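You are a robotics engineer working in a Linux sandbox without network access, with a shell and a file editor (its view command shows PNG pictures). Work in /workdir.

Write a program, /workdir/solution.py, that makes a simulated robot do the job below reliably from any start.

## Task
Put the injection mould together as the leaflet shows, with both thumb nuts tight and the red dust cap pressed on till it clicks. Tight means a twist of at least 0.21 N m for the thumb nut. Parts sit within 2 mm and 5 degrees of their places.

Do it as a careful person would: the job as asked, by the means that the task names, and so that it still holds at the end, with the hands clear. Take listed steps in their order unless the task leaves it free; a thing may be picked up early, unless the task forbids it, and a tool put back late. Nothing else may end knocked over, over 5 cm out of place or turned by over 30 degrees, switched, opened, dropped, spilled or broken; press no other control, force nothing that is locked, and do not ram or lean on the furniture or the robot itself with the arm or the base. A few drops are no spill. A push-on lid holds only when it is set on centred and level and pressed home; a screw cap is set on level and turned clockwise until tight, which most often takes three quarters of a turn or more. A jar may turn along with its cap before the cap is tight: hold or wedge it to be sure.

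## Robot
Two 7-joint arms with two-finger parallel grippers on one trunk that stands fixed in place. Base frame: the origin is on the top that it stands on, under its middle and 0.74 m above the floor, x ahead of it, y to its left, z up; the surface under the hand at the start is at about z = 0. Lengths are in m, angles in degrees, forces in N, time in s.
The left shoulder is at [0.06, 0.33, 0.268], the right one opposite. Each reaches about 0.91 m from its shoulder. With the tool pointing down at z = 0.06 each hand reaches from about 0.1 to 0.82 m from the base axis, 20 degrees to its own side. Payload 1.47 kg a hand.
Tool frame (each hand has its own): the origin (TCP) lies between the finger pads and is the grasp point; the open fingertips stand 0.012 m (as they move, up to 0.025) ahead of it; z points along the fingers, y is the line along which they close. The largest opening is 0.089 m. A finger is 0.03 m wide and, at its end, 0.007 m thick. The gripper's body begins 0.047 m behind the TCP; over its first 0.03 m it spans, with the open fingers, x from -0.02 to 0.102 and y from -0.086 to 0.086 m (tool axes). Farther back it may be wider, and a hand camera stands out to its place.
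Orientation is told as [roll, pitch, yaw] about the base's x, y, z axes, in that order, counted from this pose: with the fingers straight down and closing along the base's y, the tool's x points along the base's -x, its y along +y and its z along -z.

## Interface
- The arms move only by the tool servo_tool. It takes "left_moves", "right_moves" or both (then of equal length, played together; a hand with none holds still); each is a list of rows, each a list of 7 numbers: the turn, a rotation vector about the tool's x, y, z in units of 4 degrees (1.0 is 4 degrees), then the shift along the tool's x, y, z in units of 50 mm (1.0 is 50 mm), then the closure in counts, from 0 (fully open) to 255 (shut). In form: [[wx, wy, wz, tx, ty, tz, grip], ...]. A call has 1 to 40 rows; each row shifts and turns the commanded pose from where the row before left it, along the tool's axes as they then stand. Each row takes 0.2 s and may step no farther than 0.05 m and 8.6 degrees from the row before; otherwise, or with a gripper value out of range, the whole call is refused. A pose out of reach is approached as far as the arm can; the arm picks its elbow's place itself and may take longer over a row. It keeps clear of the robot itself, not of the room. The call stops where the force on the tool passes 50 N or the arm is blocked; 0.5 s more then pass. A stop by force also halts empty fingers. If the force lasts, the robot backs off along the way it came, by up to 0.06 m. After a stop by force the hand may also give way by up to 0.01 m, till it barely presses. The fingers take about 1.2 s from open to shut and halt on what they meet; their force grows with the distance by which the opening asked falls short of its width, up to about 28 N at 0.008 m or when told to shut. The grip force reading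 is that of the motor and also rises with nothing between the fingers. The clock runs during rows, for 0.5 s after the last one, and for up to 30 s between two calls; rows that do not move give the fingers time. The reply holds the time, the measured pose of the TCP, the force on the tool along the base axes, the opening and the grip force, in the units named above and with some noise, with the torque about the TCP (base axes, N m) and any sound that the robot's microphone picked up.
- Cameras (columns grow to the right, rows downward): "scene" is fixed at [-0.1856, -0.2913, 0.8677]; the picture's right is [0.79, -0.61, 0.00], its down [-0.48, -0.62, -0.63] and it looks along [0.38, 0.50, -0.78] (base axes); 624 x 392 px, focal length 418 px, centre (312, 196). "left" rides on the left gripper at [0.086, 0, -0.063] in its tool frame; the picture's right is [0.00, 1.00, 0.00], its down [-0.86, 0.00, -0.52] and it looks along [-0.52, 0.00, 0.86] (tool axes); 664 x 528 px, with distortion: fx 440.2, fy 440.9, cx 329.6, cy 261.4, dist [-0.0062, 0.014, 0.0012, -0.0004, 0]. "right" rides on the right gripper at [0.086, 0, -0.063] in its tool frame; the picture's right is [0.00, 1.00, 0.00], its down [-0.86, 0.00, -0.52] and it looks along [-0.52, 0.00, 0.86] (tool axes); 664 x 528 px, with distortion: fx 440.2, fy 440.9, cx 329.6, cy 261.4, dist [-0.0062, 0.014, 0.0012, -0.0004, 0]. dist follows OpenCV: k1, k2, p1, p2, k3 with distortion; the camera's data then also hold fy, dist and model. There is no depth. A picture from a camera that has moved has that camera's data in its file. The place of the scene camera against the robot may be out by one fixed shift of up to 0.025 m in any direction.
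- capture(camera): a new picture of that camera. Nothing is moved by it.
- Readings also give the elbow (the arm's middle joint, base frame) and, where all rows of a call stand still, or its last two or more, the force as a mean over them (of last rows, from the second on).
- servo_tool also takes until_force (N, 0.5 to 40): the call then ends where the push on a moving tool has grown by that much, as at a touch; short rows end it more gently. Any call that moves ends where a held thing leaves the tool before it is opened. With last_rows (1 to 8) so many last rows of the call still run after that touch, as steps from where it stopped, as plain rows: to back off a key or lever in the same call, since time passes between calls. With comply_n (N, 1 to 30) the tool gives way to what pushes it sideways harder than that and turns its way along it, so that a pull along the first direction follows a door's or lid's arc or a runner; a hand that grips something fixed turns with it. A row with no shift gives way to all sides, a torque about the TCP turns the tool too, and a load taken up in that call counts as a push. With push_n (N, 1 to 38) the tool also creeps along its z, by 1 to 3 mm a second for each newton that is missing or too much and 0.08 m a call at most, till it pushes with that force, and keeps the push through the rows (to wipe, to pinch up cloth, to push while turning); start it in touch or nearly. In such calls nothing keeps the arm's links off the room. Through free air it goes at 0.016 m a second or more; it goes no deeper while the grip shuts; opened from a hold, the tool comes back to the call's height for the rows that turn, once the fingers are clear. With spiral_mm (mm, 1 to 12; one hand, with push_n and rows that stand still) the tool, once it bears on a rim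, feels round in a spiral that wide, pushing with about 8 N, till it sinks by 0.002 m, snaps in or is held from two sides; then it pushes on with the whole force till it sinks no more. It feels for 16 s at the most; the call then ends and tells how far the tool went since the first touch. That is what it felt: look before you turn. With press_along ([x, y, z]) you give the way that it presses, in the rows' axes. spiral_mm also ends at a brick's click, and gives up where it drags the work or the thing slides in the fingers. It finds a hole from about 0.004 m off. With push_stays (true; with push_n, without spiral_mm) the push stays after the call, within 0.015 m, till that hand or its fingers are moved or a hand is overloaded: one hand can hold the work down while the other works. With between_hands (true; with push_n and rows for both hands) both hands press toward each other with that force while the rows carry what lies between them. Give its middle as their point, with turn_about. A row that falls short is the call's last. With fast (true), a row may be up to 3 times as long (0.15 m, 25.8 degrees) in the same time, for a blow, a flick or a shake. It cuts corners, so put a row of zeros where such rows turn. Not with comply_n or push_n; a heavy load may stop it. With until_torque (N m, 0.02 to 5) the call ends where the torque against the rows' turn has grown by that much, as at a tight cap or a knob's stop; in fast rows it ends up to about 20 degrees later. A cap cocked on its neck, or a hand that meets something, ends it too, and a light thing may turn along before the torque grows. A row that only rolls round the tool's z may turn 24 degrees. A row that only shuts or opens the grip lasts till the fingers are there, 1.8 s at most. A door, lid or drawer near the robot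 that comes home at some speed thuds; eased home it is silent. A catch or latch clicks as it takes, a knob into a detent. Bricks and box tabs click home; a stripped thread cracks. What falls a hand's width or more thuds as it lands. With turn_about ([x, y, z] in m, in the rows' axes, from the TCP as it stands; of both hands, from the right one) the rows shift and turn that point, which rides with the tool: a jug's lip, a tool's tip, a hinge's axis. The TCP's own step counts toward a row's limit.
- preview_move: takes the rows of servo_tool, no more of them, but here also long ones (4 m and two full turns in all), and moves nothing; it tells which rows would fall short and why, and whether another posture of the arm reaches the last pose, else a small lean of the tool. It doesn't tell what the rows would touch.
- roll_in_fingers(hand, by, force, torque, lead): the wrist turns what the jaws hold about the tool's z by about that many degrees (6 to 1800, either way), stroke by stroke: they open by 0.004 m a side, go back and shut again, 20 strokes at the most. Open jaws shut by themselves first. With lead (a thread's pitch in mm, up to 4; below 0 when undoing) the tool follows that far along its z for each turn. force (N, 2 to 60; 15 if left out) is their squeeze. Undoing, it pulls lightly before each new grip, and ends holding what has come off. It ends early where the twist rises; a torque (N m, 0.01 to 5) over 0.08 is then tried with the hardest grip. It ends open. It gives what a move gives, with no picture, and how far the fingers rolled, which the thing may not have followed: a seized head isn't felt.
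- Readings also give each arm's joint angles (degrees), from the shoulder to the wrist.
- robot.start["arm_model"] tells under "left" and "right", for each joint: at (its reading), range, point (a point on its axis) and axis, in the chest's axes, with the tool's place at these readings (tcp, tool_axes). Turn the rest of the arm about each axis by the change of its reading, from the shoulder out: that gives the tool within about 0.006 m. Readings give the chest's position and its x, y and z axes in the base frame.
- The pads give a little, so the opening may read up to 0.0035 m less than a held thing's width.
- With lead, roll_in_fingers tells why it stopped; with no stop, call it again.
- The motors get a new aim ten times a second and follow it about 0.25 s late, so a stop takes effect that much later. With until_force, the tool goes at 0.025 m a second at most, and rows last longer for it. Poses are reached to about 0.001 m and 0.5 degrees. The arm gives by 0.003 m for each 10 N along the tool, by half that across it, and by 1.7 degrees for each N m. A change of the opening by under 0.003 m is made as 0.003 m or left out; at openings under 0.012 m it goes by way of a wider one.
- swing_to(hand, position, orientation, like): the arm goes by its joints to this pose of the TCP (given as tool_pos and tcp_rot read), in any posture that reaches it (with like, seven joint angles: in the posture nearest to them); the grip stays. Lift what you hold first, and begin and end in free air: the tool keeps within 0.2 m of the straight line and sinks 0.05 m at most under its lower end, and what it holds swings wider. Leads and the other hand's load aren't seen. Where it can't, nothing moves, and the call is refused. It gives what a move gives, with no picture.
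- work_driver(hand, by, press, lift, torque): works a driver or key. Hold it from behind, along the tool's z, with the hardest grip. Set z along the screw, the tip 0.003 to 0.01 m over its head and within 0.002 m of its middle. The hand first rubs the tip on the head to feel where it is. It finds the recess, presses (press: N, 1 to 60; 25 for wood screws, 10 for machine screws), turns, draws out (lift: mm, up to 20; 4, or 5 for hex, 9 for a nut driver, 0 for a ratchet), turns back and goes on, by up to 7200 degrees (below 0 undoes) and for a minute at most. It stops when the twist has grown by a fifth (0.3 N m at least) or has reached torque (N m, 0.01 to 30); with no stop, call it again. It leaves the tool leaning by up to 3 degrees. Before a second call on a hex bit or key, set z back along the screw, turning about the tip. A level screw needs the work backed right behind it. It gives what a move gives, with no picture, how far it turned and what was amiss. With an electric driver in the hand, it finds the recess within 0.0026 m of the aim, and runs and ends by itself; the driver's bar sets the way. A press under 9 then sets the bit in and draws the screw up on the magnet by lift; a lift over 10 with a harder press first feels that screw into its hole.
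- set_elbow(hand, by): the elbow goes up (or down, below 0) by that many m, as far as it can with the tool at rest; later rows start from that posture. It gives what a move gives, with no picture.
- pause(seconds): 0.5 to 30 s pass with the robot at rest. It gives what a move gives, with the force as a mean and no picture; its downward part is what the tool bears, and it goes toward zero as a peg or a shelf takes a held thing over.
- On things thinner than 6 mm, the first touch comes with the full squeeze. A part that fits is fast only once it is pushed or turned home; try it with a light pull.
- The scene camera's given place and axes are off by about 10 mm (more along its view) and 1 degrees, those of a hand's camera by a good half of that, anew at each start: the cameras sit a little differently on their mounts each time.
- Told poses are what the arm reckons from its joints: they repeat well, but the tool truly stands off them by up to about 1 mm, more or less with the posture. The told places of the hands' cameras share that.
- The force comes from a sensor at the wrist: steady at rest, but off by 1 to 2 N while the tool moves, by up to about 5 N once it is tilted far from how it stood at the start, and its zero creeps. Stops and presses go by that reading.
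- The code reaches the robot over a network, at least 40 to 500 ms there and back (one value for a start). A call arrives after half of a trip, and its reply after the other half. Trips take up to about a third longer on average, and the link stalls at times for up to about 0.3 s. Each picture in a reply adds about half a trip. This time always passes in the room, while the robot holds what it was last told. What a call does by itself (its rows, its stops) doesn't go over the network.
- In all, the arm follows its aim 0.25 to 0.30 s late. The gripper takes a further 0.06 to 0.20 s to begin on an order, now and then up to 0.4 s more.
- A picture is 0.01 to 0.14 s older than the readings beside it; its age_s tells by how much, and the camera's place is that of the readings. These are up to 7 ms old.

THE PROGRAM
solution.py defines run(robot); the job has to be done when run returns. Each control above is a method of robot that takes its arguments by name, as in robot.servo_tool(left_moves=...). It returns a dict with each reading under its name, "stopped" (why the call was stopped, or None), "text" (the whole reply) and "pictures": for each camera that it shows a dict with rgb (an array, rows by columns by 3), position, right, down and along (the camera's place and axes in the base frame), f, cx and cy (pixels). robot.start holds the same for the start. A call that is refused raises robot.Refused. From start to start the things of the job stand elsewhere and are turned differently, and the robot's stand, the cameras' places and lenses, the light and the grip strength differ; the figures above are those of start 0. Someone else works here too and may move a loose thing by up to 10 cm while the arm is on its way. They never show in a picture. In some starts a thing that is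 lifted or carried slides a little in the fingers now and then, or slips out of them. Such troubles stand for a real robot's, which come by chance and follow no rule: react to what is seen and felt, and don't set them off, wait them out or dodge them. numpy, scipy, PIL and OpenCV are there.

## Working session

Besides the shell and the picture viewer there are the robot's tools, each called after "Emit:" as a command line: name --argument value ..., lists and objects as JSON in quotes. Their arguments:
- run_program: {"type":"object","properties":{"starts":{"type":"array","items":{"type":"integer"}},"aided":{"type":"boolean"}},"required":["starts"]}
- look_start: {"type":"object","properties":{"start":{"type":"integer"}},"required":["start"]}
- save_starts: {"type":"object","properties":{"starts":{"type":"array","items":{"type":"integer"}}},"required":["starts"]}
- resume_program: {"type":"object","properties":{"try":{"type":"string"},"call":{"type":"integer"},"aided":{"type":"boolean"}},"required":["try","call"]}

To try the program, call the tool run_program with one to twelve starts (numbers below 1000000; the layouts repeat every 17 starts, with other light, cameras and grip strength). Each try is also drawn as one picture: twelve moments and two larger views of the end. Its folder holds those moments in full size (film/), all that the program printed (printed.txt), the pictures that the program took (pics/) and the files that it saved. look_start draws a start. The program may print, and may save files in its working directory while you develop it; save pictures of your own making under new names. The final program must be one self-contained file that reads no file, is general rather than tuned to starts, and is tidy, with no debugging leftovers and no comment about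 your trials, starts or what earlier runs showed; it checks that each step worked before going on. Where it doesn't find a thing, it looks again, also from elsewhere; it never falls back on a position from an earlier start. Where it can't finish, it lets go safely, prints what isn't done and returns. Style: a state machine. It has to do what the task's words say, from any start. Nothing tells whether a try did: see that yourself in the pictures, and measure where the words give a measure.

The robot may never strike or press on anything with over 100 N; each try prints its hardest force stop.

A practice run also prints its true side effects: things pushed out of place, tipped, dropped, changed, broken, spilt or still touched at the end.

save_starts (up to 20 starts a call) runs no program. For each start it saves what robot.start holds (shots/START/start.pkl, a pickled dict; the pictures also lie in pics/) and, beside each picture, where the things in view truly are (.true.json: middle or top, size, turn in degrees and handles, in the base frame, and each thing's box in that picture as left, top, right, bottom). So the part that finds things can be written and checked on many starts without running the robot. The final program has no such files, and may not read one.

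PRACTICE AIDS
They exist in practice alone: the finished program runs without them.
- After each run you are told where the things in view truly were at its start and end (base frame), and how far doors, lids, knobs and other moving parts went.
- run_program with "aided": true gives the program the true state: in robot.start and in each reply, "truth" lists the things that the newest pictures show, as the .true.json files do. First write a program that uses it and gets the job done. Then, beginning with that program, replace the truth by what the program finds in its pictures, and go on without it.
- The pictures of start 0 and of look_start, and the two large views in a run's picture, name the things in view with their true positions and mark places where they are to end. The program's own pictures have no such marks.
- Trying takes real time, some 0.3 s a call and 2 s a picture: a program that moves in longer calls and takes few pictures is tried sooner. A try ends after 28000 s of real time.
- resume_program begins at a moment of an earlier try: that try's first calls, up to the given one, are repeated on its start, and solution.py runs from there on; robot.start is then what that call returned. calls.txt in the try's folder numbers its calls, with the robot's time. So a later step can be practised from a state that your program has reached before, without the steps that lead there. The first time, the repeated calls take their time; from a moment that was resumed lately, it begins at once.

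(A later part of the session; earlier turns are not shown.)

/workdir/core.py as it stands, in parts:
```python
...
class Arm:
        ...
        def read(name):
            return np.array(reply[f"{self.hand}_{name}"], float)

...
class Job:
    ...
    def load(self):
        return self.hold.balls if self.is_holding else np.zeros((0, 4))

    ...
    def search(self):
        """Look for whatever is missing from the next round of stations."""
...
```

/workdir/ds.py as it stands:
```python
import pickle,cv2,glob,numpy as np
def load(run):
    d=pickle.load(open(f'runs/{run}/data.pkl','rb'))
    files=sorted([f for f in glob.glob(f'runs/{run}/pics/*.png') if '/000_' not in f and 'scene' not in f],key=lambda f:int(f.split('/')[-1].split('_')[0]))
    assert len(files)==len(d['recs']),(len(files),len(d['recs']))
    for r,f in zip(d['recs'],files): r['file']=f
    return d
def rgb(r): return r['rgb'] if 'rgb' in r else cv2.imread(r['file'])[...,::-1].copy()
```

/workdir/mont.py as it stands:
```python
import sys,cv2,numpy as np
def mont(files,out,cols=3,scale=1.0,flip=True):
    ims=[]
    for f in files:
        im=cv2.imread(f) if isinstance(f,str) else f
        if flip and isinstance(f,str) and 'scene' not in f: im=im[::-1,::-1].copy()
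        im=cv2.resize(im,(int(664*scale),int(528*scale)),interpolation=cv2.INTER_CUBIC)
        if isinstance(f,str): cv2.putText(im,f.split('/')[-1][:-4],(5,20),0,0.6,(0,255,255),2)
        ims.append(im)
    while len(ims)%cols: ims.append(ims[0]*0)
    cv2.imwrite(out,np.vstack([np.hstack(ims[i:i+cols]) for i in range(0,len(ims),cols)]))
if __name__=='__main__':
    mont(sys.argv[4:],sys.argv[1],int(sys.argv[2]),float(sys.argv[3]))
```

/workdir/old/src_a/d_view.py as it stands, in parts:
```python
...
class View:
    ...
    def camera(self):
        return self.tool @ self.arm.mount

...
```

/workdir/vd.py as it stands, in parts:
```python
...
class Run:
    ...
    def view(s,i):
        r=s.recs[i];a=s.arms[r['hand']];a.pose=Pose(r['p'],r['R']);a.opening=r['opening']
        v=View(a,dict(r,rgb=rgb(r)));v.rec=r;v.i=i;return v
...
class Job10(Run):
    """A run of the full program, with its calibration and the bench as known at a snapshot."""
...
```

View /workdir/runs/014_start2/film.png

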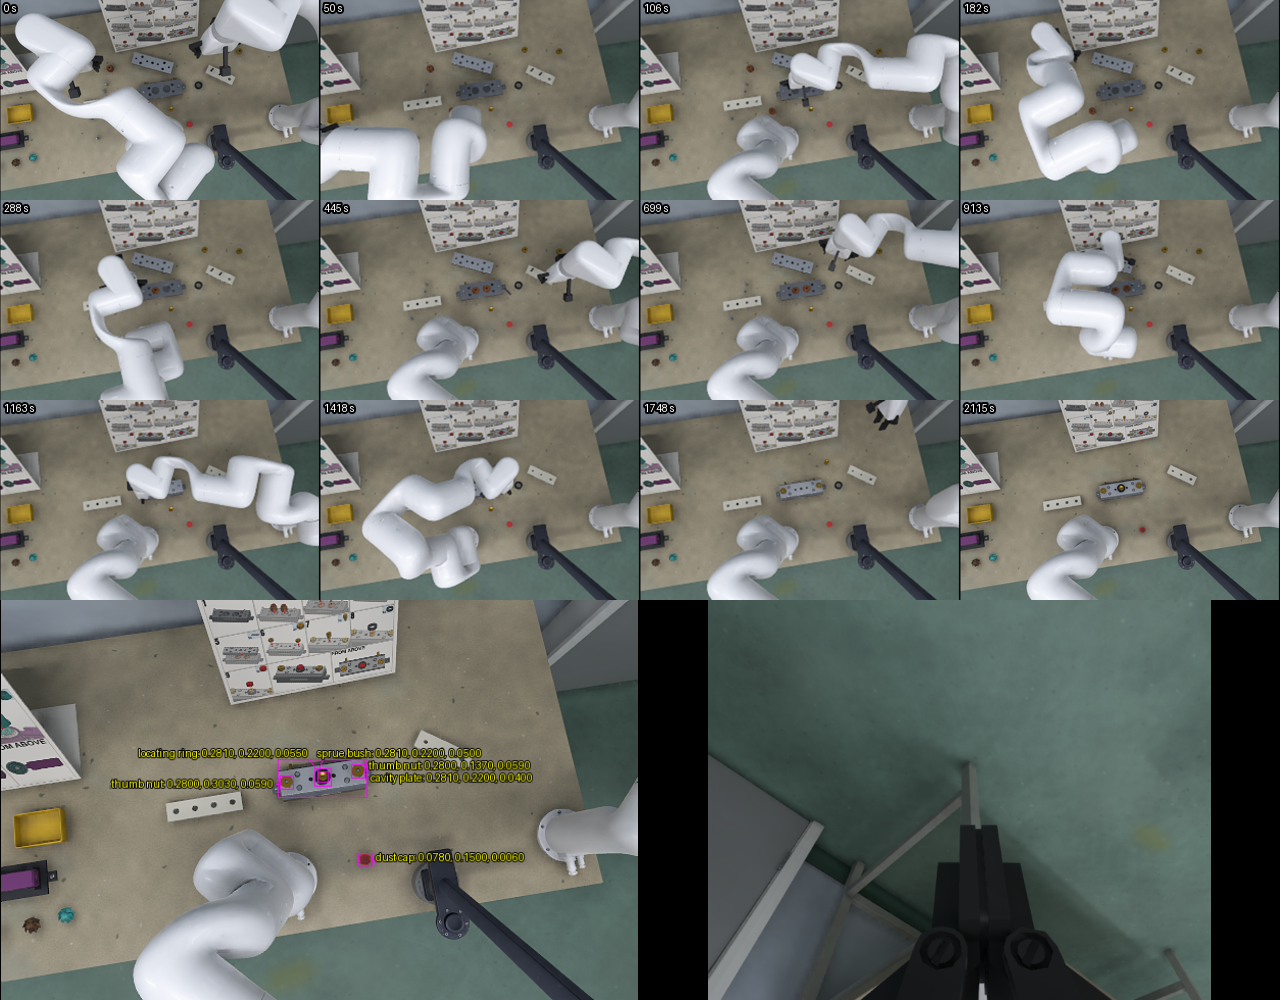

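```bash
cd /workdir; grep -n -A25 "^ *DROP dust cap" runs/014_start2/log.txt | cut -c1-260; sed -n '525,535p;648,655p;955,965p' runs/014_start2/calls.txt | cut -c1-300; cat runs/014_start2/printed.txt | tail -20; cat show.py; cat vd.py
```

```text
360:   DROP dust cap
361-carry: the dust cap is not in the fingers
362-948 1853s pic161 RECOVER
363-949 1854s pic161 SEARCH
364-   call 961 swing_to {} stopped (right hand): the force on the tool passed its limit at 59 N (the r tcp [ 308.9 -800.6  224.4] F [-3.4, -1.3, 0.4] ['stops so far: 3, the hardest at 59 N']
365-search: stopped (right hand): the force on the tool passed its limit at 59 N (the readings are from after the stop); the commanded pose is now the measured one
366-961 1872s pic162 RECOVER
367-962 1874s pic162 SEARCH
368-   call 963 swing_to {} stopped (right hand): the force on the tool passed its limit at 50 N (the r tcp [ 296.  -814.6  226.8] F [-2.0, -0.9, -0.6] ['stops so far: 4, the hardest at 59 N']
369-search: stopped (right hand): the force on the tool passed its limit at 50 N (the readings are from after the stop); the commanded pose is now the measured one
370-963 1874s pic162 RECOVER
371-964 1876s pic162 SEARCH
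372-   gauge dust cap 4 [ 0.1 -0.  -0.9] 0.58
373-   new  gone [] missing [] cpu 2
374-1018 1958s pic174 PRESS
375-   call 1023 servo_tool {'until_force': 14.0} stopped in row 15 (right hand): the force on the tool changed by as much as tcp [ 0.5  0.5 94.1] F [-1.7, -0.4, -0.2] ['stops so far: 4, the hardest at 59 N']
376-press: the fingers did not meet the cap
377-1024 1974s pic174 RECOVER
378-1026 1976s pic174 PRESS
379-   call 1031 servo_tool {'until_force': 14.0} stopped in row 16 (right hand): the force on the tool changed by as much as tcp [ 0.4 -0.1 94. ] F [-2.0, -1.4, 0.2] ['stops so far: 4, the hardest at 59 N']
380-press: the fingers did not meet the cap
381-1032 1986s pic174 RECOVER
382-1034 1988s pic174 PRESS
383-   call 1039 servo_tool {'until_force': 14.0} stopped in row 16 (right hand): the force on the tool changed by as much as tcp [ 0.5  0.4 94.1] F [-1.5, -0.5, -0.1] ['stops so far: 4, the hardest at 59 N']
384-press: the fingers did not meet the cap
385-1040 1997s pic174 RECOVER
525 884.5 s swing_to
526 887.6 s swing_to
527 888.9 s swing_to
528 890.1 s swing_to
529 892.0 s swing_to
530 893.4 s swing_to
531 894.4 s pause
532 896.5 s swing_to
533 898.4 s swing_to
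534 900.8 s swing_to
535 902.3 s swing_to
648 1219.8 s swing_to
649 1222.5 s swing_to
650 1224.9 s swing_to
651 1226.3 s swing_to
652 1227.6 s swing_to
653 1228.8 s pause
654 1231.5 s swing_to
655 1234.5 s swing_to
955 1863.9 s swing_to
956 1865.8 s swing_to
957 1867.3 s swing_to
958 1868.9 s swing_to
959 1870.8 s swing_to
960 1872.4 s swing_to
961 1873.5 s pause
962 1874.5 s swing_to
963 1875.6 s pause
964 1877.5 s swing_to
965 1880.1 s swing_to
Not done: dust cap. setbacks 29
import sys,pickle,cv2,numpy as np
from mont import mont
from ds import *
d=load(sys.argv[1])
if len(sys.argv)==2: print(' '.join(f"{i}:{r['hand'][0]}{r['tag'].replace(' ','_')}" for i,r in enumerate(d['recs'])));sys.exit()
ims=[]
for i in [int(a) for a in sys.argv[4:]]:
    r=d['recs'][i];im=rgb(r)[::-1,::-1,::-1].copy();cv2.putText(im,f"{i} {r['tag']}",(5,20),0,0.6,(0,255,255),2);ims.append(im)
mont(ims,'tmp/m.png',int(sys.argv[2]),float(sys.argv[3]))
from core import *
from ds import load,rgb
import os,pickle,time,sys
np.set_printoptions(suppress=True,precision=2,linewidth=190)
RUNS=['007_start1','007_start2','009_start4','009_start5']+[f'009_start{i}' for i in range(7,17)]
KINDS={k.name:k for k in(*SLABS,*ROUND_PARTS)}
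class FakeArm:
    def __init__(s,h): s.hand=h;s.mount=CAMERA_MOUNT
class Run:
    def __init__(s,name,cal=True):
        s.name=name;d=load(name);s.recs=d['recs'];s.base=d['base'];s.arms={h:FakeArm(h) for h in('left','right')}
        for h,a in s.arms.items():
            f=f'tmp/cal_{name}_{h}.pkl'
            if cal and os.path.exists(f): s.arms[h].__dict__.update(pickle.load(open(f,'rb')))
    def view(s,i):
        r=s.recs[i];a=s.arms[r['hand']];a.pose=Pose(r['p'],r['R']);a.opening=r['opening']
        v=View(a,dict(r,rgb=rgb(r)));v.rec=r;v.i=i;return v
    def idx(s,tag,hand=None): return [i for i,r in enumerate(s.recs) if r['tag'].startswith(tag) and hand in(None,r['hand'])]
    def views(s,tag,hand=None): return [s.view(i) for i in s.idx(tag,hand)]
def tpose(t): return Pose(lifted(t['centre'],t['foot_top_z'][0]),spin(2,np.radians(t['yaw']+90)))
def target(v):
    name=v.rec['tag'].split(' ',1)[1];ts=[t for t in v.rec['truth'] if t['name']==name]
    if not ts: return name,None,None
    t=min(ts,key=lambda t:np.hypot(*(np.array(t['centre'])-v.tool.p)[:2]))
    return name,t,tpose(t)
def draw(v,items,crop=None,sc=2,others=()):
    im=cv2.resize(v.rgb[...,::-1],None,fx=sc,fy=sc,interpolation=cv2.INTER_CUBIC);allp=[]
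    for sh,pose in items:
        P,T=sh.outline(pose,v.camera.p,others);P=pose.outward(P);px=v.project(P);ok=v.sees(P,px);allp.append(px)
        for p,o in zip(px,ok): cv2.circle(im,tuple(int(c) for c in np.clip((p+.5)*sc-.5,-1e4,1e4)*8),6,(0,255,0) if o else (0,0,255),-1,cv2.LINE_AA,3)
    if crop:
        c=(allp[0].mean(0)+.5)*sc;im=cv2.getRectSubPix(im,(crop,crop),(float(int(c[0]))+.5,float(int(c[1]))+.5))
    return im[::-1,::-1].copy()
def tile(ims,cols,out='tmp/m.png'):
    ims=list(ims)
    while len(ims)%cols: ims.append(ims[0]*0)
    cv2.imwrite(out,np.vstack([np.hstack(ims[i:i+cols]) for i in range(0,len(ims),cols)]))
def par(f,items):
    import multiprocessing as mp
    cv2.setNumThreads(1)
    with mp.get_context('fork').Pool(2) as p: return p.map(f,items,1)
class Job10(Run):
    """A run of the full program, with its calibration and the bench as known at a snapshot."""
    def __init__(s,name):
        super().__init__(name,False);s.snaps=pickle.load(open(f'runs/{name}/data.pkl','rb'))['snaps']
        for h,a in s.snaps[-1]['arms'].items():
            s.arms[h].mount=Pose(*a['mount']);s.arms[h].bench_tone=a['bench_tone'];s.arms[h].base=a['base'] and Pose(*a['base'])
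    def bench(s,k):
        sn=s.snaps[k];b=Bench();b.base=Pose(*sn['base']);b.front=sn['front'];b.backdrop.__dict__.update(sn['backdrop']);s.seats=leaflet_order()
        if 'bare' in sn: b.bare=np.unpackbits(sn['bare'])[:b.bare.size].reshape(b.bare.shape)>0
        un=lambda t:Thing(KINDS[t[0]],Pose(t[1],t[2]))
        b.loose=[un(t) for t in sn['loose']];b.fitted={s.seats[i]:un(t) for i,t in sn['fitted'].items()};return b
    def snap_at(s,rec): return max(k for k,sn in enumerate(s.snaps) if sn['rec']<=rec)
R10=[f'010_start{i}' for i in (0,1,4,7,8,9,10,11,13,14,15,16)]
R11=[f'011_start{i}' for i in (2,3,5,6,12,1,9,15)]
def crop(v,c,n=70,sc=3,txt=None):
    p=v.project(np.array(c));im=cv2.getRectSubPix(v.rgb,(n,n),(float(p[0]),float(p[1])))[::-1,::-1,::-1]
    im=cv2.resize(im,None,fx=sc,fy=sc,interpolation=cv2.INTER_CUBIC);cv2.putText(im,txt or str(v.i),(3,12),0,0.4,(0,255,255));return im
def drops(name):
    r=Job10(name)
    for i,rec in enumerate(r.recs):
        if 'dropped' in rec:
            b=r.bench(r.snap_at(i));b.loose=[Thing(KINDS[t[0]],Pose(t[1],t[2])) for t in rec['loose']]
            ids=range(i,i+rec['n']);t=rec['dropped']
            late=[u for j in ids for u in r.recs[j]['truth'] if u['name']==t['name'] and np.linalg.norm(np.subtract(u['centre'],t['centre']))<0.03 and all(np.linalg.norm(u['centre']-o.middle)>0.008 for o in b.loose)]
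            yield r,b,late[-1],[j for j in ids if r.recs[j]['tag'].startswith('drop')],[j for j in ids if r.recs[j]['tag'].startswith('hover')],np.linalg.norm(np.subtract(late[-1]['centre'],t['centre']))
```

```bash
cd /workdir; for s in 0 5; do echo "#### $s"; grep -E "DROP|HEARD|^==|^[a-z_]+: |REFUSED|50 N \(|new |^No|^Not" runs/014_start$s/log.txt | cut -c1-170 | tail -n $([ $s = 0 ] && echo 75 || echo 30); done
```

```text
#### 0
   DROP core pin
carry: the core pin is not in the fingers
   new core pin[ 353.5 -101.4    4. ]/90 gone [] missing [] cpu 10
== core pin [ 259.8 -140.5   27. ] tilt 0 right hd 0 lean -0 c 0.59  cpu 0
== core pin [ 353.5 -101.4    4. ] tilt 90 right hd -5 lean 32 c 4.89 SHIFT cpu 1
   new core pin[344.9 -75.   22. ]/0 gone [] missing [] cpu 11
== core pin [344.9 -75.   22. ] tilt 0 right hd 0 lean -0 c 0.60  cpu 0
== guide pillar [396.6 354.1  21. ] tilt 0 left hd 0 lean -0 c 0.57  cpu 0
carry: stopped in row 4 (left hand): the held thing left the tool; the commanded pose is now the measured one
recover: the guide pillar is not in the fingers
   new guide pillar[410.7 327.7   6. ]/90 gone [] missing [] cpu 11
== guide pillar [361.8 324.9  21. ] tilt 0 left hd 0 lean -0 c 0.57  cpu 0
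carry: stopped in row 5 (left hand): the held thing left the tool; the commanded pose is now the measured one
recover: the guide pillar is not in the fingers
   new guide pillar[361. 349.   6.]/90 gone [] missing [] cpu 10
== guide pillar [207.4 407.5  21. ] tilt 0 left hd 30 lean 20 c 1.60  cpu 2
== guide pillar [110.4 231.8  21. ] tilt 0 right hd -60 lean 20 c 1.90  cpu 1
== guide pillar [410.7 327.7   6. ] tilt 90 right hd -62 lean 32 c 4.90 SHIFT cpu 1
   HEARD 438 servo_tool thud
   DROP guide pillar
carry: the guide pillar is not in the fingers
   new guide pillar[444.8 306.    6. ]/90 gone [] missing [] cpu 9
== guide pillar [361. 349.   6.] tilt 90 left hd 91 lean 32 c 5.21 SHIFT cpu 1
   new guide pillar[345.  -75.4  21. ]/0 gone [] missing [] cpu 11
== guide pillar [345.  -75.4  21. ] tilt 0 right hd 0 lean -0 c 0.65  cpu 0
== guide pillar [444.8 306.    6. ] tilt 90 left hd 125 lean 32 c 5.68 SHIFT cpu 0
   new guide pillar[344.8 -75.3  21. ]/0 gone [] missing [] cpu 10
== guide pillar [344.8 -75.3  21. ] tilt 0 right hd 0 lean -0 c 0.64  cpu 0
== cavity plate [390.4  99.7  10. ] tilt 0 left hd -81 lean -0 c 0.35  cpu 0
== thumb nut [436.  -82.3   9. ] tilt 0 right hd 0 lean -0 c 0.33  cpu 0
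   HEARD 674 servo_tool thud
   DROP thumb nut
carry: the thumb nut is not in the fingers
   new thumb nut[390.5 -86.2  14. ]/90 gone [] missing [] cpu 8
== thumb nut [ 108.3 -159.5    9. ] tilt 0 left hd 0 lean -0 c 0.35  cpu 0
== thumb nut [390.5 -86.2  14. ] tilt 90 left hd -171 lean 26 c 4.92 SHIFT cpu 0
carry: stopped in row 5 (left hand): the held thing left the tool; the commanded pose is now the measured one
recover: the thumb nut is not in the fingers
   new thumb nut[400.6 -84.7   9. ]/0 gone [] missing [] cpu 7
== thumb nut [400.6 -84.7   9. ] tilt 0 right hd 75 lean -0 c 0.31  cpu 0
== sprue bush [137.2  20.3  20. ] tilt 0 left hd 15 lean -0 c 0.51  cpu 0
   HEARD 876 servo_tool thud
   DROP sprue bush
carry: the sprue bush is not in the fingers
   new sprue bush[180.2 -66.2  10.9]/90 gone [] missing [] cpu 4
== sprue bush [180.2 -66.2  10.9] tilt 90 right hd 111 lean 26 c 5.18 SHIFT cpu 0
   new sprue bush[370.1 -50.2  20. ]/0 gone [] missing [] cpu 7
== sprue bush [370.1 -50.2  20. ] tilt 0 left hd 105 lean -0 c 0.52  cpu 0
== locating ring [ 449.9 -171.4    5. ] tilt 0 right hd 15 lean -0 c 0.58  cpu 0
== dust cap [477.4  -3.9   6.2] tilt 0 left hd 120 lean -0 c 0.35  cpu 0
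   HEARD 1032 servo_tool thud
   DROP dust cap
carry: the dust cap is not in the fingers
   new dust cap[448.2  -7.4   6.2]/180 gone [] missing [] cpu 6
== dust cap [448.2  -7.4   6.2] tilt 180 right hd 75 lean 32 c 10.98 SHIFT cpu 0
carry: stopped (right hand): the held thing left the tool; the commanded pose is now the measured one
recover: the dust cap is not in the fingers
   new dust cap[ 306.4 -206.5    6.2]/180 gone [] missing [] cpu 3
== dust cap [ 306.4 -206.5    6.2] tilt 180 right hd 15 lean 32 c 11.01 SHIFT cpu 0
   HEARD 1108 swing_to thud
carry: stopped (right hand): the held thing left the tool; the commanded pose is now the measured one
recover: the dust cap is not in the fingers
   new  gone [] missing ['dust cap'] cpu 2
   new  gone [] missing [] cpu 2
press: the fingers did not meet the cap
press: the fingers did not meet the cap
press: the fingers did not meet the cap
press: the fingers did not meet the cap
press: the fingers did not meet the cap
press: the fingers did not meet the cap
press: the fingers did not meet the cap
press: the fingers did not meet the cap
press: the fingers did not meet the cap
press: the fingers did not meet the cap
Not done: dust cap.
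#### 5
   new cavity plate[389.1 -62.5  10. ]/0 pillar block[260.9 304.8   8. ]/0 pin block[ 150.7 -123.     8. ]/0 dust cap[ 274.5 -251.7    6.2]/0 core insert[183.8  92.9  16.
== core insert [183.8  92.9  16. ] tilt 0 left hd 60 lean -0 c 0.63  cpu 1
   HEARD 123 servo_tool thud
   DROP core insert
carry: the core insert is not in the fingers
   new core insert[197.8 108.6  16. ]/0 gone [] missing [] cpu 7
== core insert [197.8 108.6  16. ] tilt 0 right hd 150 lean -0 c 0.64  cpu 1
== core insert [119.1 135.4  16. ] tilt 0 right hd 75 lean -0 c 0.64  cpu 0
   HEARD 179 servo_tool thud
   DROP core insert
carry: the core insert is not in the fingers
   new core insert[ 58.9 139.8  16. ]/0 gone [] missing [] cpu 6
== core insert [ 58.9 139.8  16. ] tilt 0 right hd 15 lean -0 c 0.64  cpu 0
grasp: the core insert is not in the fingers
   new core insert[141.5 143.9  16. ]/0 gone [] missing [] cpu 6
== core insert [141.5 143.9  16. ] tilt 0 right hd 15 lean -0 c 0.64  cpu 0
== core pin [148.5 -75.1  27. ] tilt 0 right hd 0 lean -0 c 0.58  cpu 0
   HEARD 293 servo_tool thud
   DROP core pin
   HEARD 294 servo_tool thud
carry: the core pin is not in the fingers
   new  gone [] missing ['core pin'] cpu 12
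   new  gone [] missing ['core pin'] cpu 26
   new  gone [] missing ['core pin'] cpu 38
== core pin [ 150.4 -119.    27. ] tilt 0 left hd 0 lean -0 c 0.60  cpu 0
   new  gone [] missing ['core pin'] cpu 20
   new  gone [] missing ['core pin'] cpu 30
No core pin is to be found.
Not done: core pin, guide pillar, guide pillar, guide pillar, guide pillar, cavity plate, thumb nut, thumb nut, sprue bush, locating ring, dust cap.
```

```bash
cd /workdir; python3 show.py 014_start2 3 0.62 6 7 10 11 0 1 >/dev/null; ls shots | head -30; ls shots/2/pics 2>/dev/null
```

```text
0
1
10
11
12
13
14
15
16
2
3
4
5
6
7
8
9
000_left.json
000_left.png
000_left.true.json
000_right.json
000_right.png
000_right.true.json
000_scene.json
000_scene.png
000_scene.true.json
```

View /workdir/tmp/m.png

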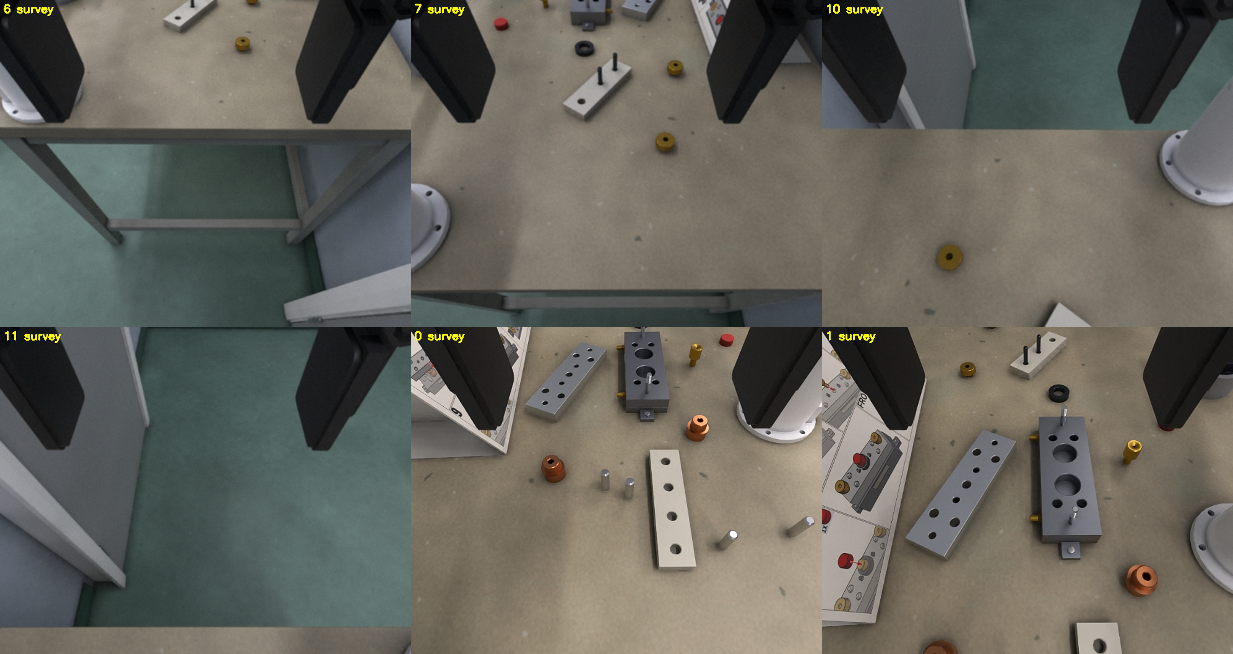

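```bash
cd /workdir; cat > t42.py <<'E'
from vd import *
import glob
for name in sorted(glob.glob('runs/014_*'))+sorted(glob.glob('runs/010_*')):
    name=name[5:]
    sn=pickle.load(open(f'runs/{name}/data.pkl','rb'))['snaps']
    out=[]
    for s in (sn[6],sn[-1]):
        b=s['backdrop'];out.append(f"wall {b['wall']:.3f} med {np.median(b['foot']):.3f} min {np.min(b['foot']):.3f}")
    print(name,sn[-1]['base'][0][:2],'front %.2f'%sn[-1]['front'],out)
r=Job10('014_start2')
b=r.snaps[-1]['backdrop'];print(np.c_[b['ys'],b['foot']][::5].T)
v=r.view(11);print(v.camera.p,v.camera.R)
im=v.rgb[...,::-1].copy();cv2.imwrite('tmp/a.png',np.hstack([r.view(i).rgb[...,::-1] for i in (6,11)]))
for i in (6,10,11): print(i,r.recs[i]['p'])
E
python3 t42.py
```

```text
014_start0 [0.28 0.12] front -0.05 ['wall 0.688 med 0.645 min 0.318', 'wall 0.748 med 0.682 min 0.318']
014_start12 [ 0.28 -0.03] front -0.06 ['wall 0.685 med 0.620 min 0.380', 'wall 0.748 med 0.638 min 0.380']
014_start14 [ 0.23 -0.23] front -0.10 ['wall 0.680 med 0.455 min 0.328', 'wall 0.690 med 0.458 min 0.328']
014_start15 [ 0.28 -0.18] front -0.06 ['wall 0.682 med 0.520 min 0.380', 'wall 0.748 med 0.527 min 0.380']
014_start2 [0.28 0.22] front -0.07 ['wall 0.695 med 0.628 min 0.380', 'wall 0.748 med 0.748 min 0.383']
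014_start3 [ 0.28 -0.08] front -0.03 ['wall 0.685 med 0.618 min 0.378', 'wall 0.748 med 0.630 min 0.378']
014_start5 [0.28 0.02] front -0.07 ['wall 0.685 med 0.628 min 0.380', 'wall 0.748 med 0.748 min 0.380']
014_start6 [ 0.28 -0.08] front -0.05 ['wall 0.685 med 0.512 min 0.378', 'wall 0.748 med 0.638 min 0.378']
010_start0 [0.28 0.12] front -0.01 ['wall 0.688 med 0.517 min 0.403', 'wall 0.688 med 0.517 min 0.403']
010_start1 [0.28 0.12] front -0.01 ['wall 0.688 med 0.510 min 0.403', 'wall 0.688 med 0.510 min 0.403']
010_start10 [0.28 0.02] front -0.01 ['wall 0.688 med 0.505 min 0.403', 'wall 0.688 med 0.505 min 0.403']
010_start11 [0.23 0.07] front -0.01 ['wall 0.685 med 0.478 min 0.403', 'wall 0.685 med 0.478 min 0.403']
010_start13 [0.28 0.07] front -0.01 ['wall 0.685 med 0.525 min 0.403', 'wall 0.685 med 0.525 min 0.403']
010_start14 [ 0.23 -0.23] front -0.01 ['wall 0.677 med 0.455 min 0.403', 'wall 0.677 med 0.455 min 0.403']
010_start15 [ 0.28 -0.18] front -0.01 ['wall 0.682 med 0.517 min 0.403', 'wall 0.682 med 0.517 min 0.403']
010_start16 [ 0.28 -0.03] front -0.01 ['wall 0.688 med 0.520 min 0.403', 'wall 0.688 med 0.520 min 0.403']
010_start4 [0.28 0.12] front -0.01 ['wall 0.685 med 0.505 min 0.403', 'wall 0.685 med 0.505 min 0.403']
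010_start7 [0.28 0.02] front -0.01 ['wall 0.688 med 0.508 min 0.403', 'wall 0.688 med 0.508 min 0.403']
010_start8 [0.28 0.02] front -0.01 ['wall 0.682 med 0.470 min 0.403', 'wall 0.682 med 0.470 min 0.403']
010_start9 [ 0.28 -0.13] front -0.01 ['wall 0.690 med 0.525 min 0.403', 'wall 0.690 med 0.525 min 0.403']
[[-0.8  -0.75 -0.7  -0.65 -0.6  -0.55 -0.5  -0.45 -0.4  -0.35 -0.3  -0.25 -0.2  -0.15 -0.1  -0.05  0.    0.05  0.1   0.15  0.2   0.25  0.3   0.35  0.4   0.45  0.5   0.55  0.6   0.65  0.7
   0.75  0.8   0.85  0.9 ]
 [ 0.75  0.75  0.75  0.75  0.75  0.75  0.75  0.75  0.47  0.75  0.75  0.75  0.75  0.75  0.75  0.75  0.53  0.53  0.53  0.53  0.53  0.52  0.52  0.52  0.52  0.75  0.75  0.75  0.75  0.75  0.75
   0.75  0.38  0.38  0.75]]
[ 0.33 -0.37  0.35] [[ 1.    0.   -0.01]
 [-0.   -0.85 -0.52]
 [-0.01  0.52 -0.85]]
6 [ 0.33 -0.6   0.28]
10 [ 0.33 -0.2   0.28]
11 [ 0.33 -0.45  0.28]
```

View /workdir/tmp/a.png

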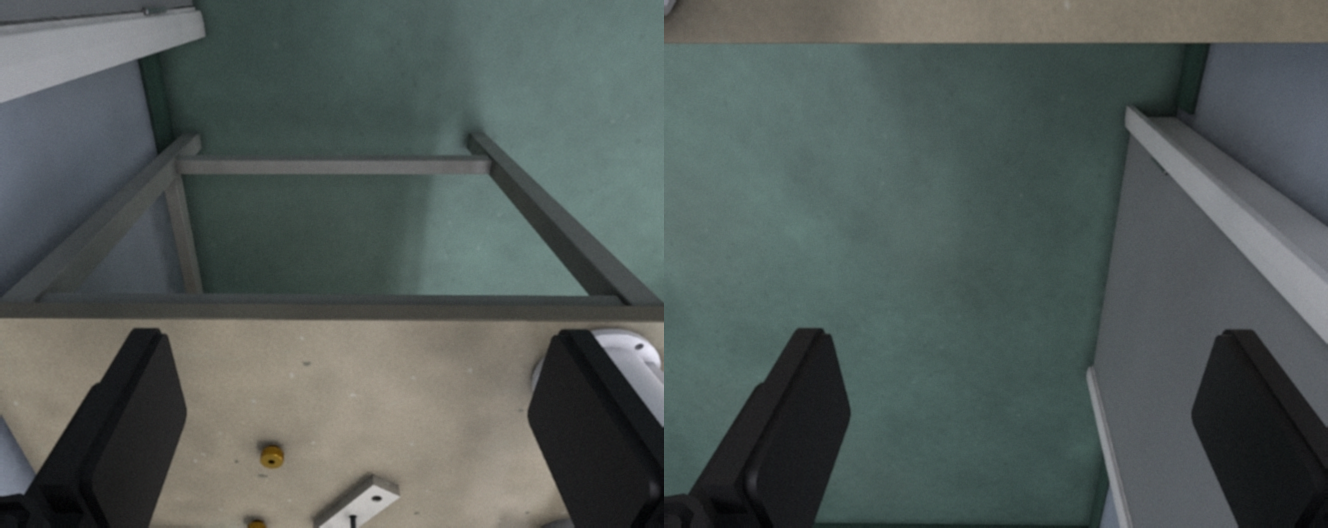

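```bash
cd /workdir; grep -B7 -A1 -E "^carry: stopped" runs/014_start0/log.txt | cut -c1-200; for d in runs/01[0-4]_*; do echo $d $(grep -c -E "^(carry|insert|set_down): stopped.*left the tool" $d/log.txt) $(grep -c "GRASP" $d/log.txt); done
```

```text
== core insert [538.4 395.7  16. ] tilt 0 left hd 165 lean -0 c 0.64  cpu 0
152 296s pic34 APPROACH
    | truth-est [-0.1 -1.3  0. ] tilt 0
158 304s pic35 GRASP
   held [-0.2 -0.1 44.8] open 25.5 left hd 165 lean -0 c 0.64  | truth-est [ 0.2 -1.2  0. ] tilt 0
162 312s pic36 CARRY
   call 164 swing_to {} stopped (left hand): the held thing left the tool; the commanded pose is no tcp [227.7 173.7 160.1] F [0.1, -3.0, -0.3] []
carry: stopped (left hand): the held thing left the tool; the commanded pose is now the measured one
164 317s pic36 RECOVER
--
== guide pillar [396.6 354.1  21. ] tilt 0 left hd 0 lean -0 c 0.57  cpu 0
307 598s pic64 APPROACH
    | truth-est [ 0.4 -0.7  0. ] tilt 0
321 626s pic65 GRASP
   held [ 1.  -0.7 52.4] open 12.0 left hd 0 lean -0 c 0.57  | truth-est [-0.6 -1.2  0. ] tilt 0
325 633s pic66 CARRY
   call 326 servo_tool {} stopped in row 4 (left hand): the held thing left the tool; the commanded p tcp [117.9 234.  132.8] F [0.5, 0.1, -0.2] []
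carry: stopped in row 4 (left hand): the held thing left the tool; the commanded pose is now the measured one
326 635s pic66 RECOVER
--
== guide pillar [361.8 324.9  21. ] tilt 0 left hd 0 lean -0 c 0.57  cpu 0
342 661s pic70 APPROACH
    | truth-est [ 0.2 -0.3  0. ] tilt 0
347 680s pic71 GRASP
   held [ 0.4 -0.4 52.1] open 12.0 left hd 0 lean -0 c 0.57  | truth-est [-0.4 -0.6 -0. ] tilt 0
351 688s pic72 CARRY
   call 352 servo_tool {} stopped in row 5 (left hand): the held thing left the tool; the commanded p tcp [ 82.9 204.5 159.4] F [0.4, 0.0, -0.4] []
carry: stopped in row 5 (left hand): the held thing left the tool; the commanded pose is now the measured one
352 690s pic72 RECOVER
--
== thumb nut [390.5 -86.2  14. ] tilt 90 left hd -171 lean 26 c 4.92 SHIFT cpu 0
749 1560s pic131 APPROACH
    | truth-est [-0.2 -0.7 -1. ] tilt 90
755 1569s pic132 GRASP
   held [-14.2  -0.8  25.1] open 26.0 left hd -173 lean 26 c 4.92  | truth-est [ 0.4 -0.1 -1. ] tilt 90
759 1578s pic133 CARRY
   call 760 servo_tool {} stopped in row 5 (left hand): the held thing left the tool; the commanded p tcp [  95.6 -207.5  137.6] F [0.8, 0.5, -0.3] []
carry: stopped in row 5 (left hand): the held thing left the tool; the commanded pose is now the measured one
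760 1580s pic133 RECOVER
--
== dust cap [448.2  -7.4   6.2] tilt 180 right hd 75 lean 32 c 10.98 SHIFT cpu 0
1047 2234s pic171 APPROACH
    | truth-est [ 0.8 -0.3 -0.3] tilt 180
1065 2276s pic172 GRASP
   held [-2.8  0.1 22.5] open 28.0 right hd 75 lean 32 c 10.98  | truth-est [ 0.1 -0.3 -0.2] tilt 180
1069 2285s pic173 CARRY
   call 1072 swing_to {} stopped (right hand): the held thing left the tool; the commanded pose is n tcp [ 104.1 -142.3  133. ] F [0.8, -0.8, -1.6] []
carry: stopped (right hand): the held thing left the tool; the commanded pose is now the measured one
1072 2294s pic173 RECOVER
--
1088 2323s pic177 APPROACH
    | truth-est [ 0.3 -0.3 -0.3] tilt 180
1093 2334s pic178 GRASP
   held [-3.2 -0.  23.4] open 28.0 right hd 15 lean 32 c 11.01  | truth-est [ 1.2 -0.2 -0.2] tilt 180
1097 2342s pic179 CARRY
   HEARD 1108 swing_to thud
   call 1108 swing_to {} stopped (right hand): the held thing left the tool; the commanded pose is n tcp [ 159.9 -261.   445.6] F [1.4, 1.1, -11.1] ['heard: thud']
carry: stopped (right hand): the held thing left the tool; the commanded pose is now the measured one
1108 2362s pic179 RECOVER
runs/010_start0 1 12
runs/010_start1 0 14
runs/010_start10 0 14
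runs/010_start11 1 15
runs/010_start13 0 14
runs/010_start14 0 13
runs/010_start15 1 18
runs/010_start16 0 14
runs/010_start4 0 15
runs/010_start7 0 14
runs/010_start8 0 14
runs/010_start9 1 16
runs/011_start1 0 10
runs/011_start12 0 11
runs/011_start15 1 11
runs/011_start2 0 11
runs/011_start3 0 10
runs/011_start5 0 11
runs/011_start6 0 10
runs/011_start9 1 11
runs/012_start14 0 0
runs/013_start14 0 0
runs/014_start0 6 29
runs/014_start12 0 26
runs/014_start14 3 28
runs/014_start15 5 29
runs/014_start2 0 25
runs/014_start3 1 26
runs/014_start5 0 7
runs/014_start6 2 23
```

View /workdir/runs/014_start0/film.png

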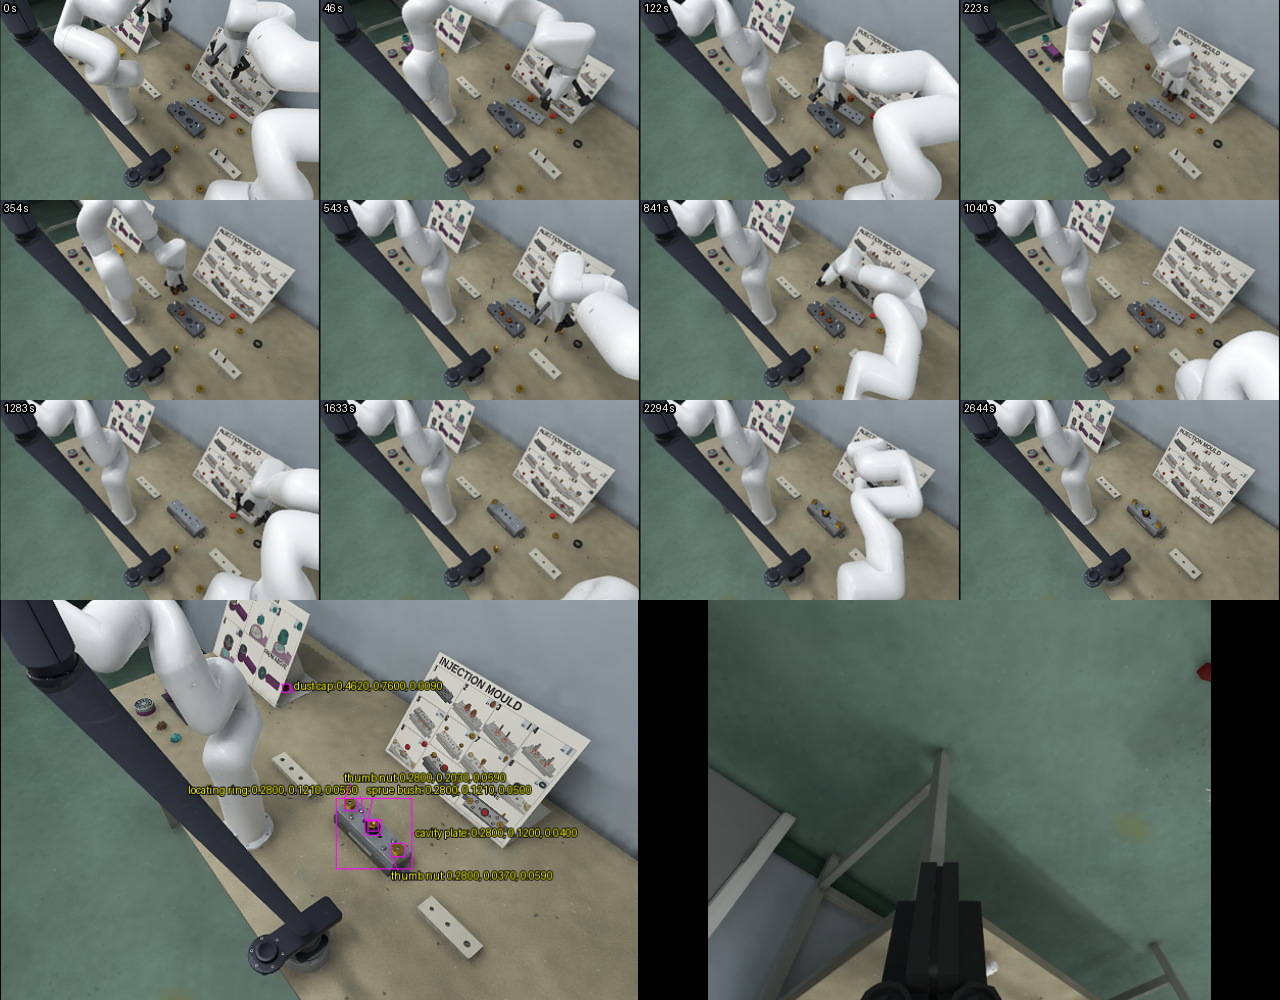

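```bash
cd /workdir; ls runs/014_start12; grep -rl "not set down" runs | head; python3 - <<'E'
import glob,re
for f in sorted(glob.glob('runs/01[0-4]_*/log.txt')):
    L=open(f).read().split('\n');last=None;t=None
    for i,l in enumerate(L):
        if l.startswith('=='): last=l
        if l.endswith('CARRY'): c=int(l.split()[0])
        if 'left the tool' in l and l.startswith('   call'):
            n=int(l.split()[1]);nxt=[x for x in L[i:i+12] if x.startswith('   new')]
            print(f[5:-8],last[3:90],'| call+',n-c,l.split()[2],re.search(r'tcp \[.*?\]',l).group(),'|',nxt[0][7:70] if nxt else '')
E
grep -E "DROP|HEARD|^==|^[a-z_]+: |new " runs/014_start12/log.txt | cut -c1-150
```

```text
calls.txt
data.pkl
film
film.png
log.txt
pics
printed.txt
solution.py
010_start0 thumb nut [ 107.6 -159.5    9. ] tilt 0 left hd 165 lean -0 c 0.31  cpu 0 | call+ 1 servo_tool tcp [-171.8 -279.4  125.4] | thumb nut[ 107.5 -142.9    9. ]/0 gone [] missing [] cpu 3
010_start11 core pin [ 190.9 -136.6   27. ] tilt 0 left hd 30 lean -0 c 0.60  cpu 1 | call+ 1 servo_tool tcp [ -37.4 -207.3  166.6] | core pin[ 192.6 -136.1   27. ]/0 gone [] missing [] cpu 17
010_start15 dust cap [ 476.9 -569.     6.2] tilt 0 right hd 45 lean -0 c 0.34  cpu 0 | call+ 2 swing_to tcp [123.3 -93.8 154.4] | dust cap[ 439.8 -280.1    6.2]/0 gone [] missing [] cpu 2
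010_start9 guide pillar [320.5  39.8  21. ] tilt 0 left hd 105 lean -0 c 0.65  cpu 1 | call+ 2 swing_to tcp [ 28.1 137.5 160.6] | guide pillar[ 244.4 -238.8    6. ]/90 gone [] missing [] cpu 14
011_start15 core insert [355.7 126.   16. ] tilt 0 left hd 60 lean -0 c 0.63  cpu 0 | call+ 1 servo_tool tcp [ 75.8 307.  152.4] | 
011_start9 locating ring [ 553.5 -368.     5. ] tilt 0 right hd -150 lean -0 c 0.32  cpu 0 | call+ 3 swing_to tcp [ 134.5 -213.5  143.8] | 
014_start0 core insert [538.4 395.7  16. ] tilt 0 left hd 165 lean -0 c 0.64  cpu 0 | call+ 2 swing_to tcp [227.7 173.7 160.1] | core insert[354.4 288.2  16. ]/0 gone [] missing [] cpu 5
014_start0 guide pillar [396.6 354.1  21. ] tilt 0 left hd 0 lean -0 c 0.57  cpu 0 | call+ 1 servo_tool tcp [117.9 234.  132.8] | guide pillar[410.7 327.7   6. ]/90 gone [] missing [] cpu 11
014_start0 guide pillar [361.8 324.9  21. ] tilt 0 left hd 0 lean -0 c 0.57  cpu 0 | call+ 1 servo_tool tcp [ 82.9 204.5 159.4] | guide pillar[361. 349.   6.]/90 gone [] missing [] cpu 10
014_start0 thumb nut [390.5 -86.2  14. ] tilt 90 left hd -171 lean 26 c 4.92 SHIFT cpu 0 | call+ 1 servo_tool tcp [  95.6 -207.5  137.6] | thumb nut[400.6 -84.7   9. ]/0 gone [] missing [] cpu 7
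014_start0 dust cap [448.2  -7.4   6.2] tilt 180 right hd 75 lean 32 c 10.98 SHIFT cpu 0 | call+ 3 swing_to tcp [ 104.1 -142.3  133. ] | dust cap[ 306.4 -206.5    6.2]/180 gone [] missing [] cpu 3
014_start0 dust cap [ 306.4 -206.5    6.2] tilt 180 right hd 15 lean 32 c 11.01 SHIFT cpu 0 | call+ 11 swing_to tcp [ 159.9 -261.   445.6] |  gone [] missing ['dust cap'] cpu 2
014_start14 core insert [142.8 -89.6  16. ] tilt 0 left hd -90 lean -0 c 0.66  cpu 1 | call+ 2 swing_to tcp [-83.3 129.9 155.2] | core insert[ 137.9 -236.6   17. ]/90 gone [] missing [] cpu 9
014_start14 guide pillar [297.6 116.1  21. ] tilt 0 left hd 0 lean -0 c 0.58  cpu 0 | call+ 1 servo_tool tcp [ 68.3 345.7 144. ] | guide pillar[300.4 139.4   6. ]/90 gone [] missing [] cpu 6
014_start14 guide pillar [320.4   0.5  21. ] tilt 0 left hd -105 lean -0 c 0.93  cpu 0 | call+ 2 swing_to tcp [ 82.1 137.7 172.5] | guide pillar[306.  -52.2   6. ]/90 gone [] missing [] cpu 9
014_start15 guide pillar [272.6   7.    6. ] tilt 90 right hd 93 lean -0 c 9.47 SHIFT cpu 0 | call+ 1 servo_tool tcp [ -7.7 175.2 116. ] | guide pillar[270.7   6.4   6. ]/90 gone [] missing [] cpu 9
014_start15 guide pillar [369.4   0.3  21. ] tilt 0 left hd 150 lean -0 c 0.67  cpu 0 | call+ 2 swing_to tcp [ 48.   34.3 165.6] | guide pillar[ 356.6 -181.8    6. ]/90 gone [] missing [] cpu 12
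014_start15 thumb nut [ 365.2 -697.9    9. ] tilt 180 right hd -45 lean 32 c 10.93 SHIFT cpu 0 | call+ 5 swing_to tcp [ 313.9 -449.   194.5] | thumb nut[ 640.9 -760.7   12. ]/52 gone [] missing [] cpu 4
014_start15 thumb nut [ 640.9 -760.7   12. ] tilt 52 right hd -91 lean -12 c 4.17 SHIFT cpu 0 | call+ 10 swing_to tcp [133.2 206.3 122.5] | thumb nut[392.4  10.9  14. ]/90 gone [] missing [] cpu 6
014_start15 dust cap [ 463.3 -532.2    6.2] tilt 180 right hd -30 lean 32 c 11.15 SHIFT cpu 0 | call+ 2 swing_to tcp [ 256.4 -235.8  359.7] |  gone [] missing ['dust cap'] cpu 2
014_start3 core pin [369.3 225.7  22. ] tilt 0 left hd 0 lean -0 c 0.60  cpu 0 | call+ 2 swing_to tcp [ 59.4  63.5 174.3] | core pin[334.6 -10.9  24. ]/90 gone [] missing [] cpu 11
014_start6 core insert [336.8 170.8  16. ] tilt 0 left hd 45 lean -0 c 0.63  cpu 1 | call+ 1 servo_tool tcp [ 57.4 250.8 145.2] | core insert[343.2 165.1  16. ]/0 gone [] missing [] cpu 7
014_start6 core insert [479.3 160.4  16. ] tilt 0 left hd 105 lean -0 c 0.64  cpu 0 | call+ 2 swing_to tcp [166.4 155.5 151.5] | core insert[457.8  94.   16. ]/0 gone [] missing [] cpu 8
   new cavity plate[392.2 -47.6  10. ]/0 pillar block[259.9 255.2   8. ]/0 pin block[ 382.9 -260.5    8. ]/0 dust cap[ 184.7 -177.     6.2]/0 core ins
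== core insert [170.1 -23.7  16. ] tilt 0 right hd -135 lean -0 c 0.63  cpu 1
== core insert [375.4 126.1  16. ] tilt 0 left hd 75 lean -0 c 0.63  cpu 0
   HEARD 161 servo_tool thud
   DROP core insert
carry: the core insert is not in the fingers
   new core insert[381.8 141.9  16. ]/0 gone [] missing [] cpu 10
== core insert [381.8 141.9  16. ] tilt 0 left hd -165 lean -0 c 0.63  cpu 0
== core pin [ 368.7 -214.4   27. ] tilt 0 right hd 0 lean -0 c 0.58  cpu 0
== core pin [ 382.3 -255.8   27. ] tilt 0 right hd 0 lean -0 c 0.58  cpu 0
== guide pillar [208.6 179.2  21. ] tilt 0 right hd -165 lean -0 c 0.60  cpu 0
   HEARD 259 servo_tool thud
   DROP guide pillar
carry: the guide pillar is not in the fingers
   new guide pillar[209.9 301.9   6. ]/90 gone [] missing [] cpu 9
== guide pillar [369.3 253.5  21. ] tilt 0 left hd 0 lean -0 c 0.57  cpu 1
== guide pillar [430.7 156.9  21. ] tilt 0 left hd -135 lean -0 c 0.58  cpu 1
== guide pillar [275.3 396.4  21. ] tilt 0 left hd 15 lean 12 c 1.03  cpu 0
== guide pillar [209.9 301.9   6. ] tilt 90 left hd -86 lean 32 c 5.82 SHIFT cpu 0
   new guide pillar[369.8 150.1  21. ]/0 gone [] missing [] cpu 11
== guide pillar [369.8 150.1  21. ] tilt 0 left hd 0 lean -0 c 0.64  cpu 0
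== cavity plate [392.2 -47.6  10. ] tilt 0 right hd -97 lean -0 c 0.36  cpu 0
== thumb nut [ 198.2 -117.2    9. ] tilt 0 left hd 75 lean -0 c 0.31  cpu 0
   HEARD 474 servo_tool thud
   DROP thumb nut
carry: the thumb nut is not in the fingers
   new thumb nut[ 213.3 -132.7    9. ]/180 gone [] missing [] cpu 8
== thumb nut [ 166.5 -405.7    9. ] tilt 0 right hd -30 lean 32 c 1.61  cpu 1
== thumb nut [ 213.3 -132.7    9. ] tilt 180 left hd -165 lean 32 c 11.31 SHIFT cpu 1
   HEARD 576 servo_tool thud
   DROP thumb nut
carry: the thumb nut is not in the fingers
   new thumb nut[ 85.7 -23.5   9. ]/180 gone [] missing [] cpu 10
== thumb nut [ 85.7 -23.5   9. ] tilt 180 left hd -30 lean 32 c 12.40 SHIFT cpu 1
   new thumb nut[418.3  -0.6  14. ]/90 gone [] missing [] cpu 10
== thumb nut [418.3  -0.6  14. ] tilt 90 right hd 90 lean 26 c 4.70 SHIFT cpu 0
   new thumb nut[420.3   0.9   9. ]/0 gone [] missing [] cpu 10
== thumb nut [420.3   0.9   9. ] tilt 0 right hd 0 lean -0 c 0.31  cpu 0
== sprue bush [ 457.8 -202.4   20. ] tilt 0 right hd 120 lean -0 c 0.52  cpu 0
   HEARD 743 servo_tool thud
   DROP sprue bush
carry: the sprue bush is not in the fingers
   new pin block[ 355.9 -273.3    8. ]/0 gone ['pin block'] missing ['sprue bush'] cpu 7
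   new sprue bush[ 373.  -239.8   10.9]/90 gone [] missing [] cpu 14
== sprue bush [ 373.  -239.8   10.9] tilt 90 right hd 19 lean -0 c 9.34 SHIFT cpu 0
   new sprue bush[420.4   5.5  10.9]/90 gone [] missing [] cpu 6
== sprue bush [420.4   5.5  10.9] tilt 90 left hd -89 lean 32 c 4.91 SHIFT cpu 0
   new sprue bush[419.5  -0.3  20. ]/0 gone [] missing [] cpu 9
== sprue bush [419.5  -0.3  20. ] tilt 0 right hd 120 lean -0 c 0.53  cpu 0
== locating ring [ 381.9 -419.3    5. ] tilt 0 right hd -60 lean -0 c 0.57  cpu 0
   HEARD 919 servo_tool thud
   DROP locating ring
carry: the locating ring is not in the fingers
   new locating ring[ 351.7 -423.3    5. ]/0 gone [] missing [] cpu 5
== locating ring [ 351.7 -423.3    5. ] tilt 0 right hd -90 lean -0 c 0.57  cpu 0
== dust cap [ 184.7 -177.     6.2] tilt 0 left hd 45 lean -0 c 0.36  cpu 0
   HEARD 977 servo_tool thud
   DROP dust cap
carry: the dust cap is not in the fingers
   new dust cap[ 179.5 -159.8    6.2]/0 gone [] missing [] cpu 3
== dust cap [ 179.5 -159.8    6.2] tilt 0 left hd 165 lean -0 c 0.36  cpu 0
   HEARD 1044 servo_tool snap
```

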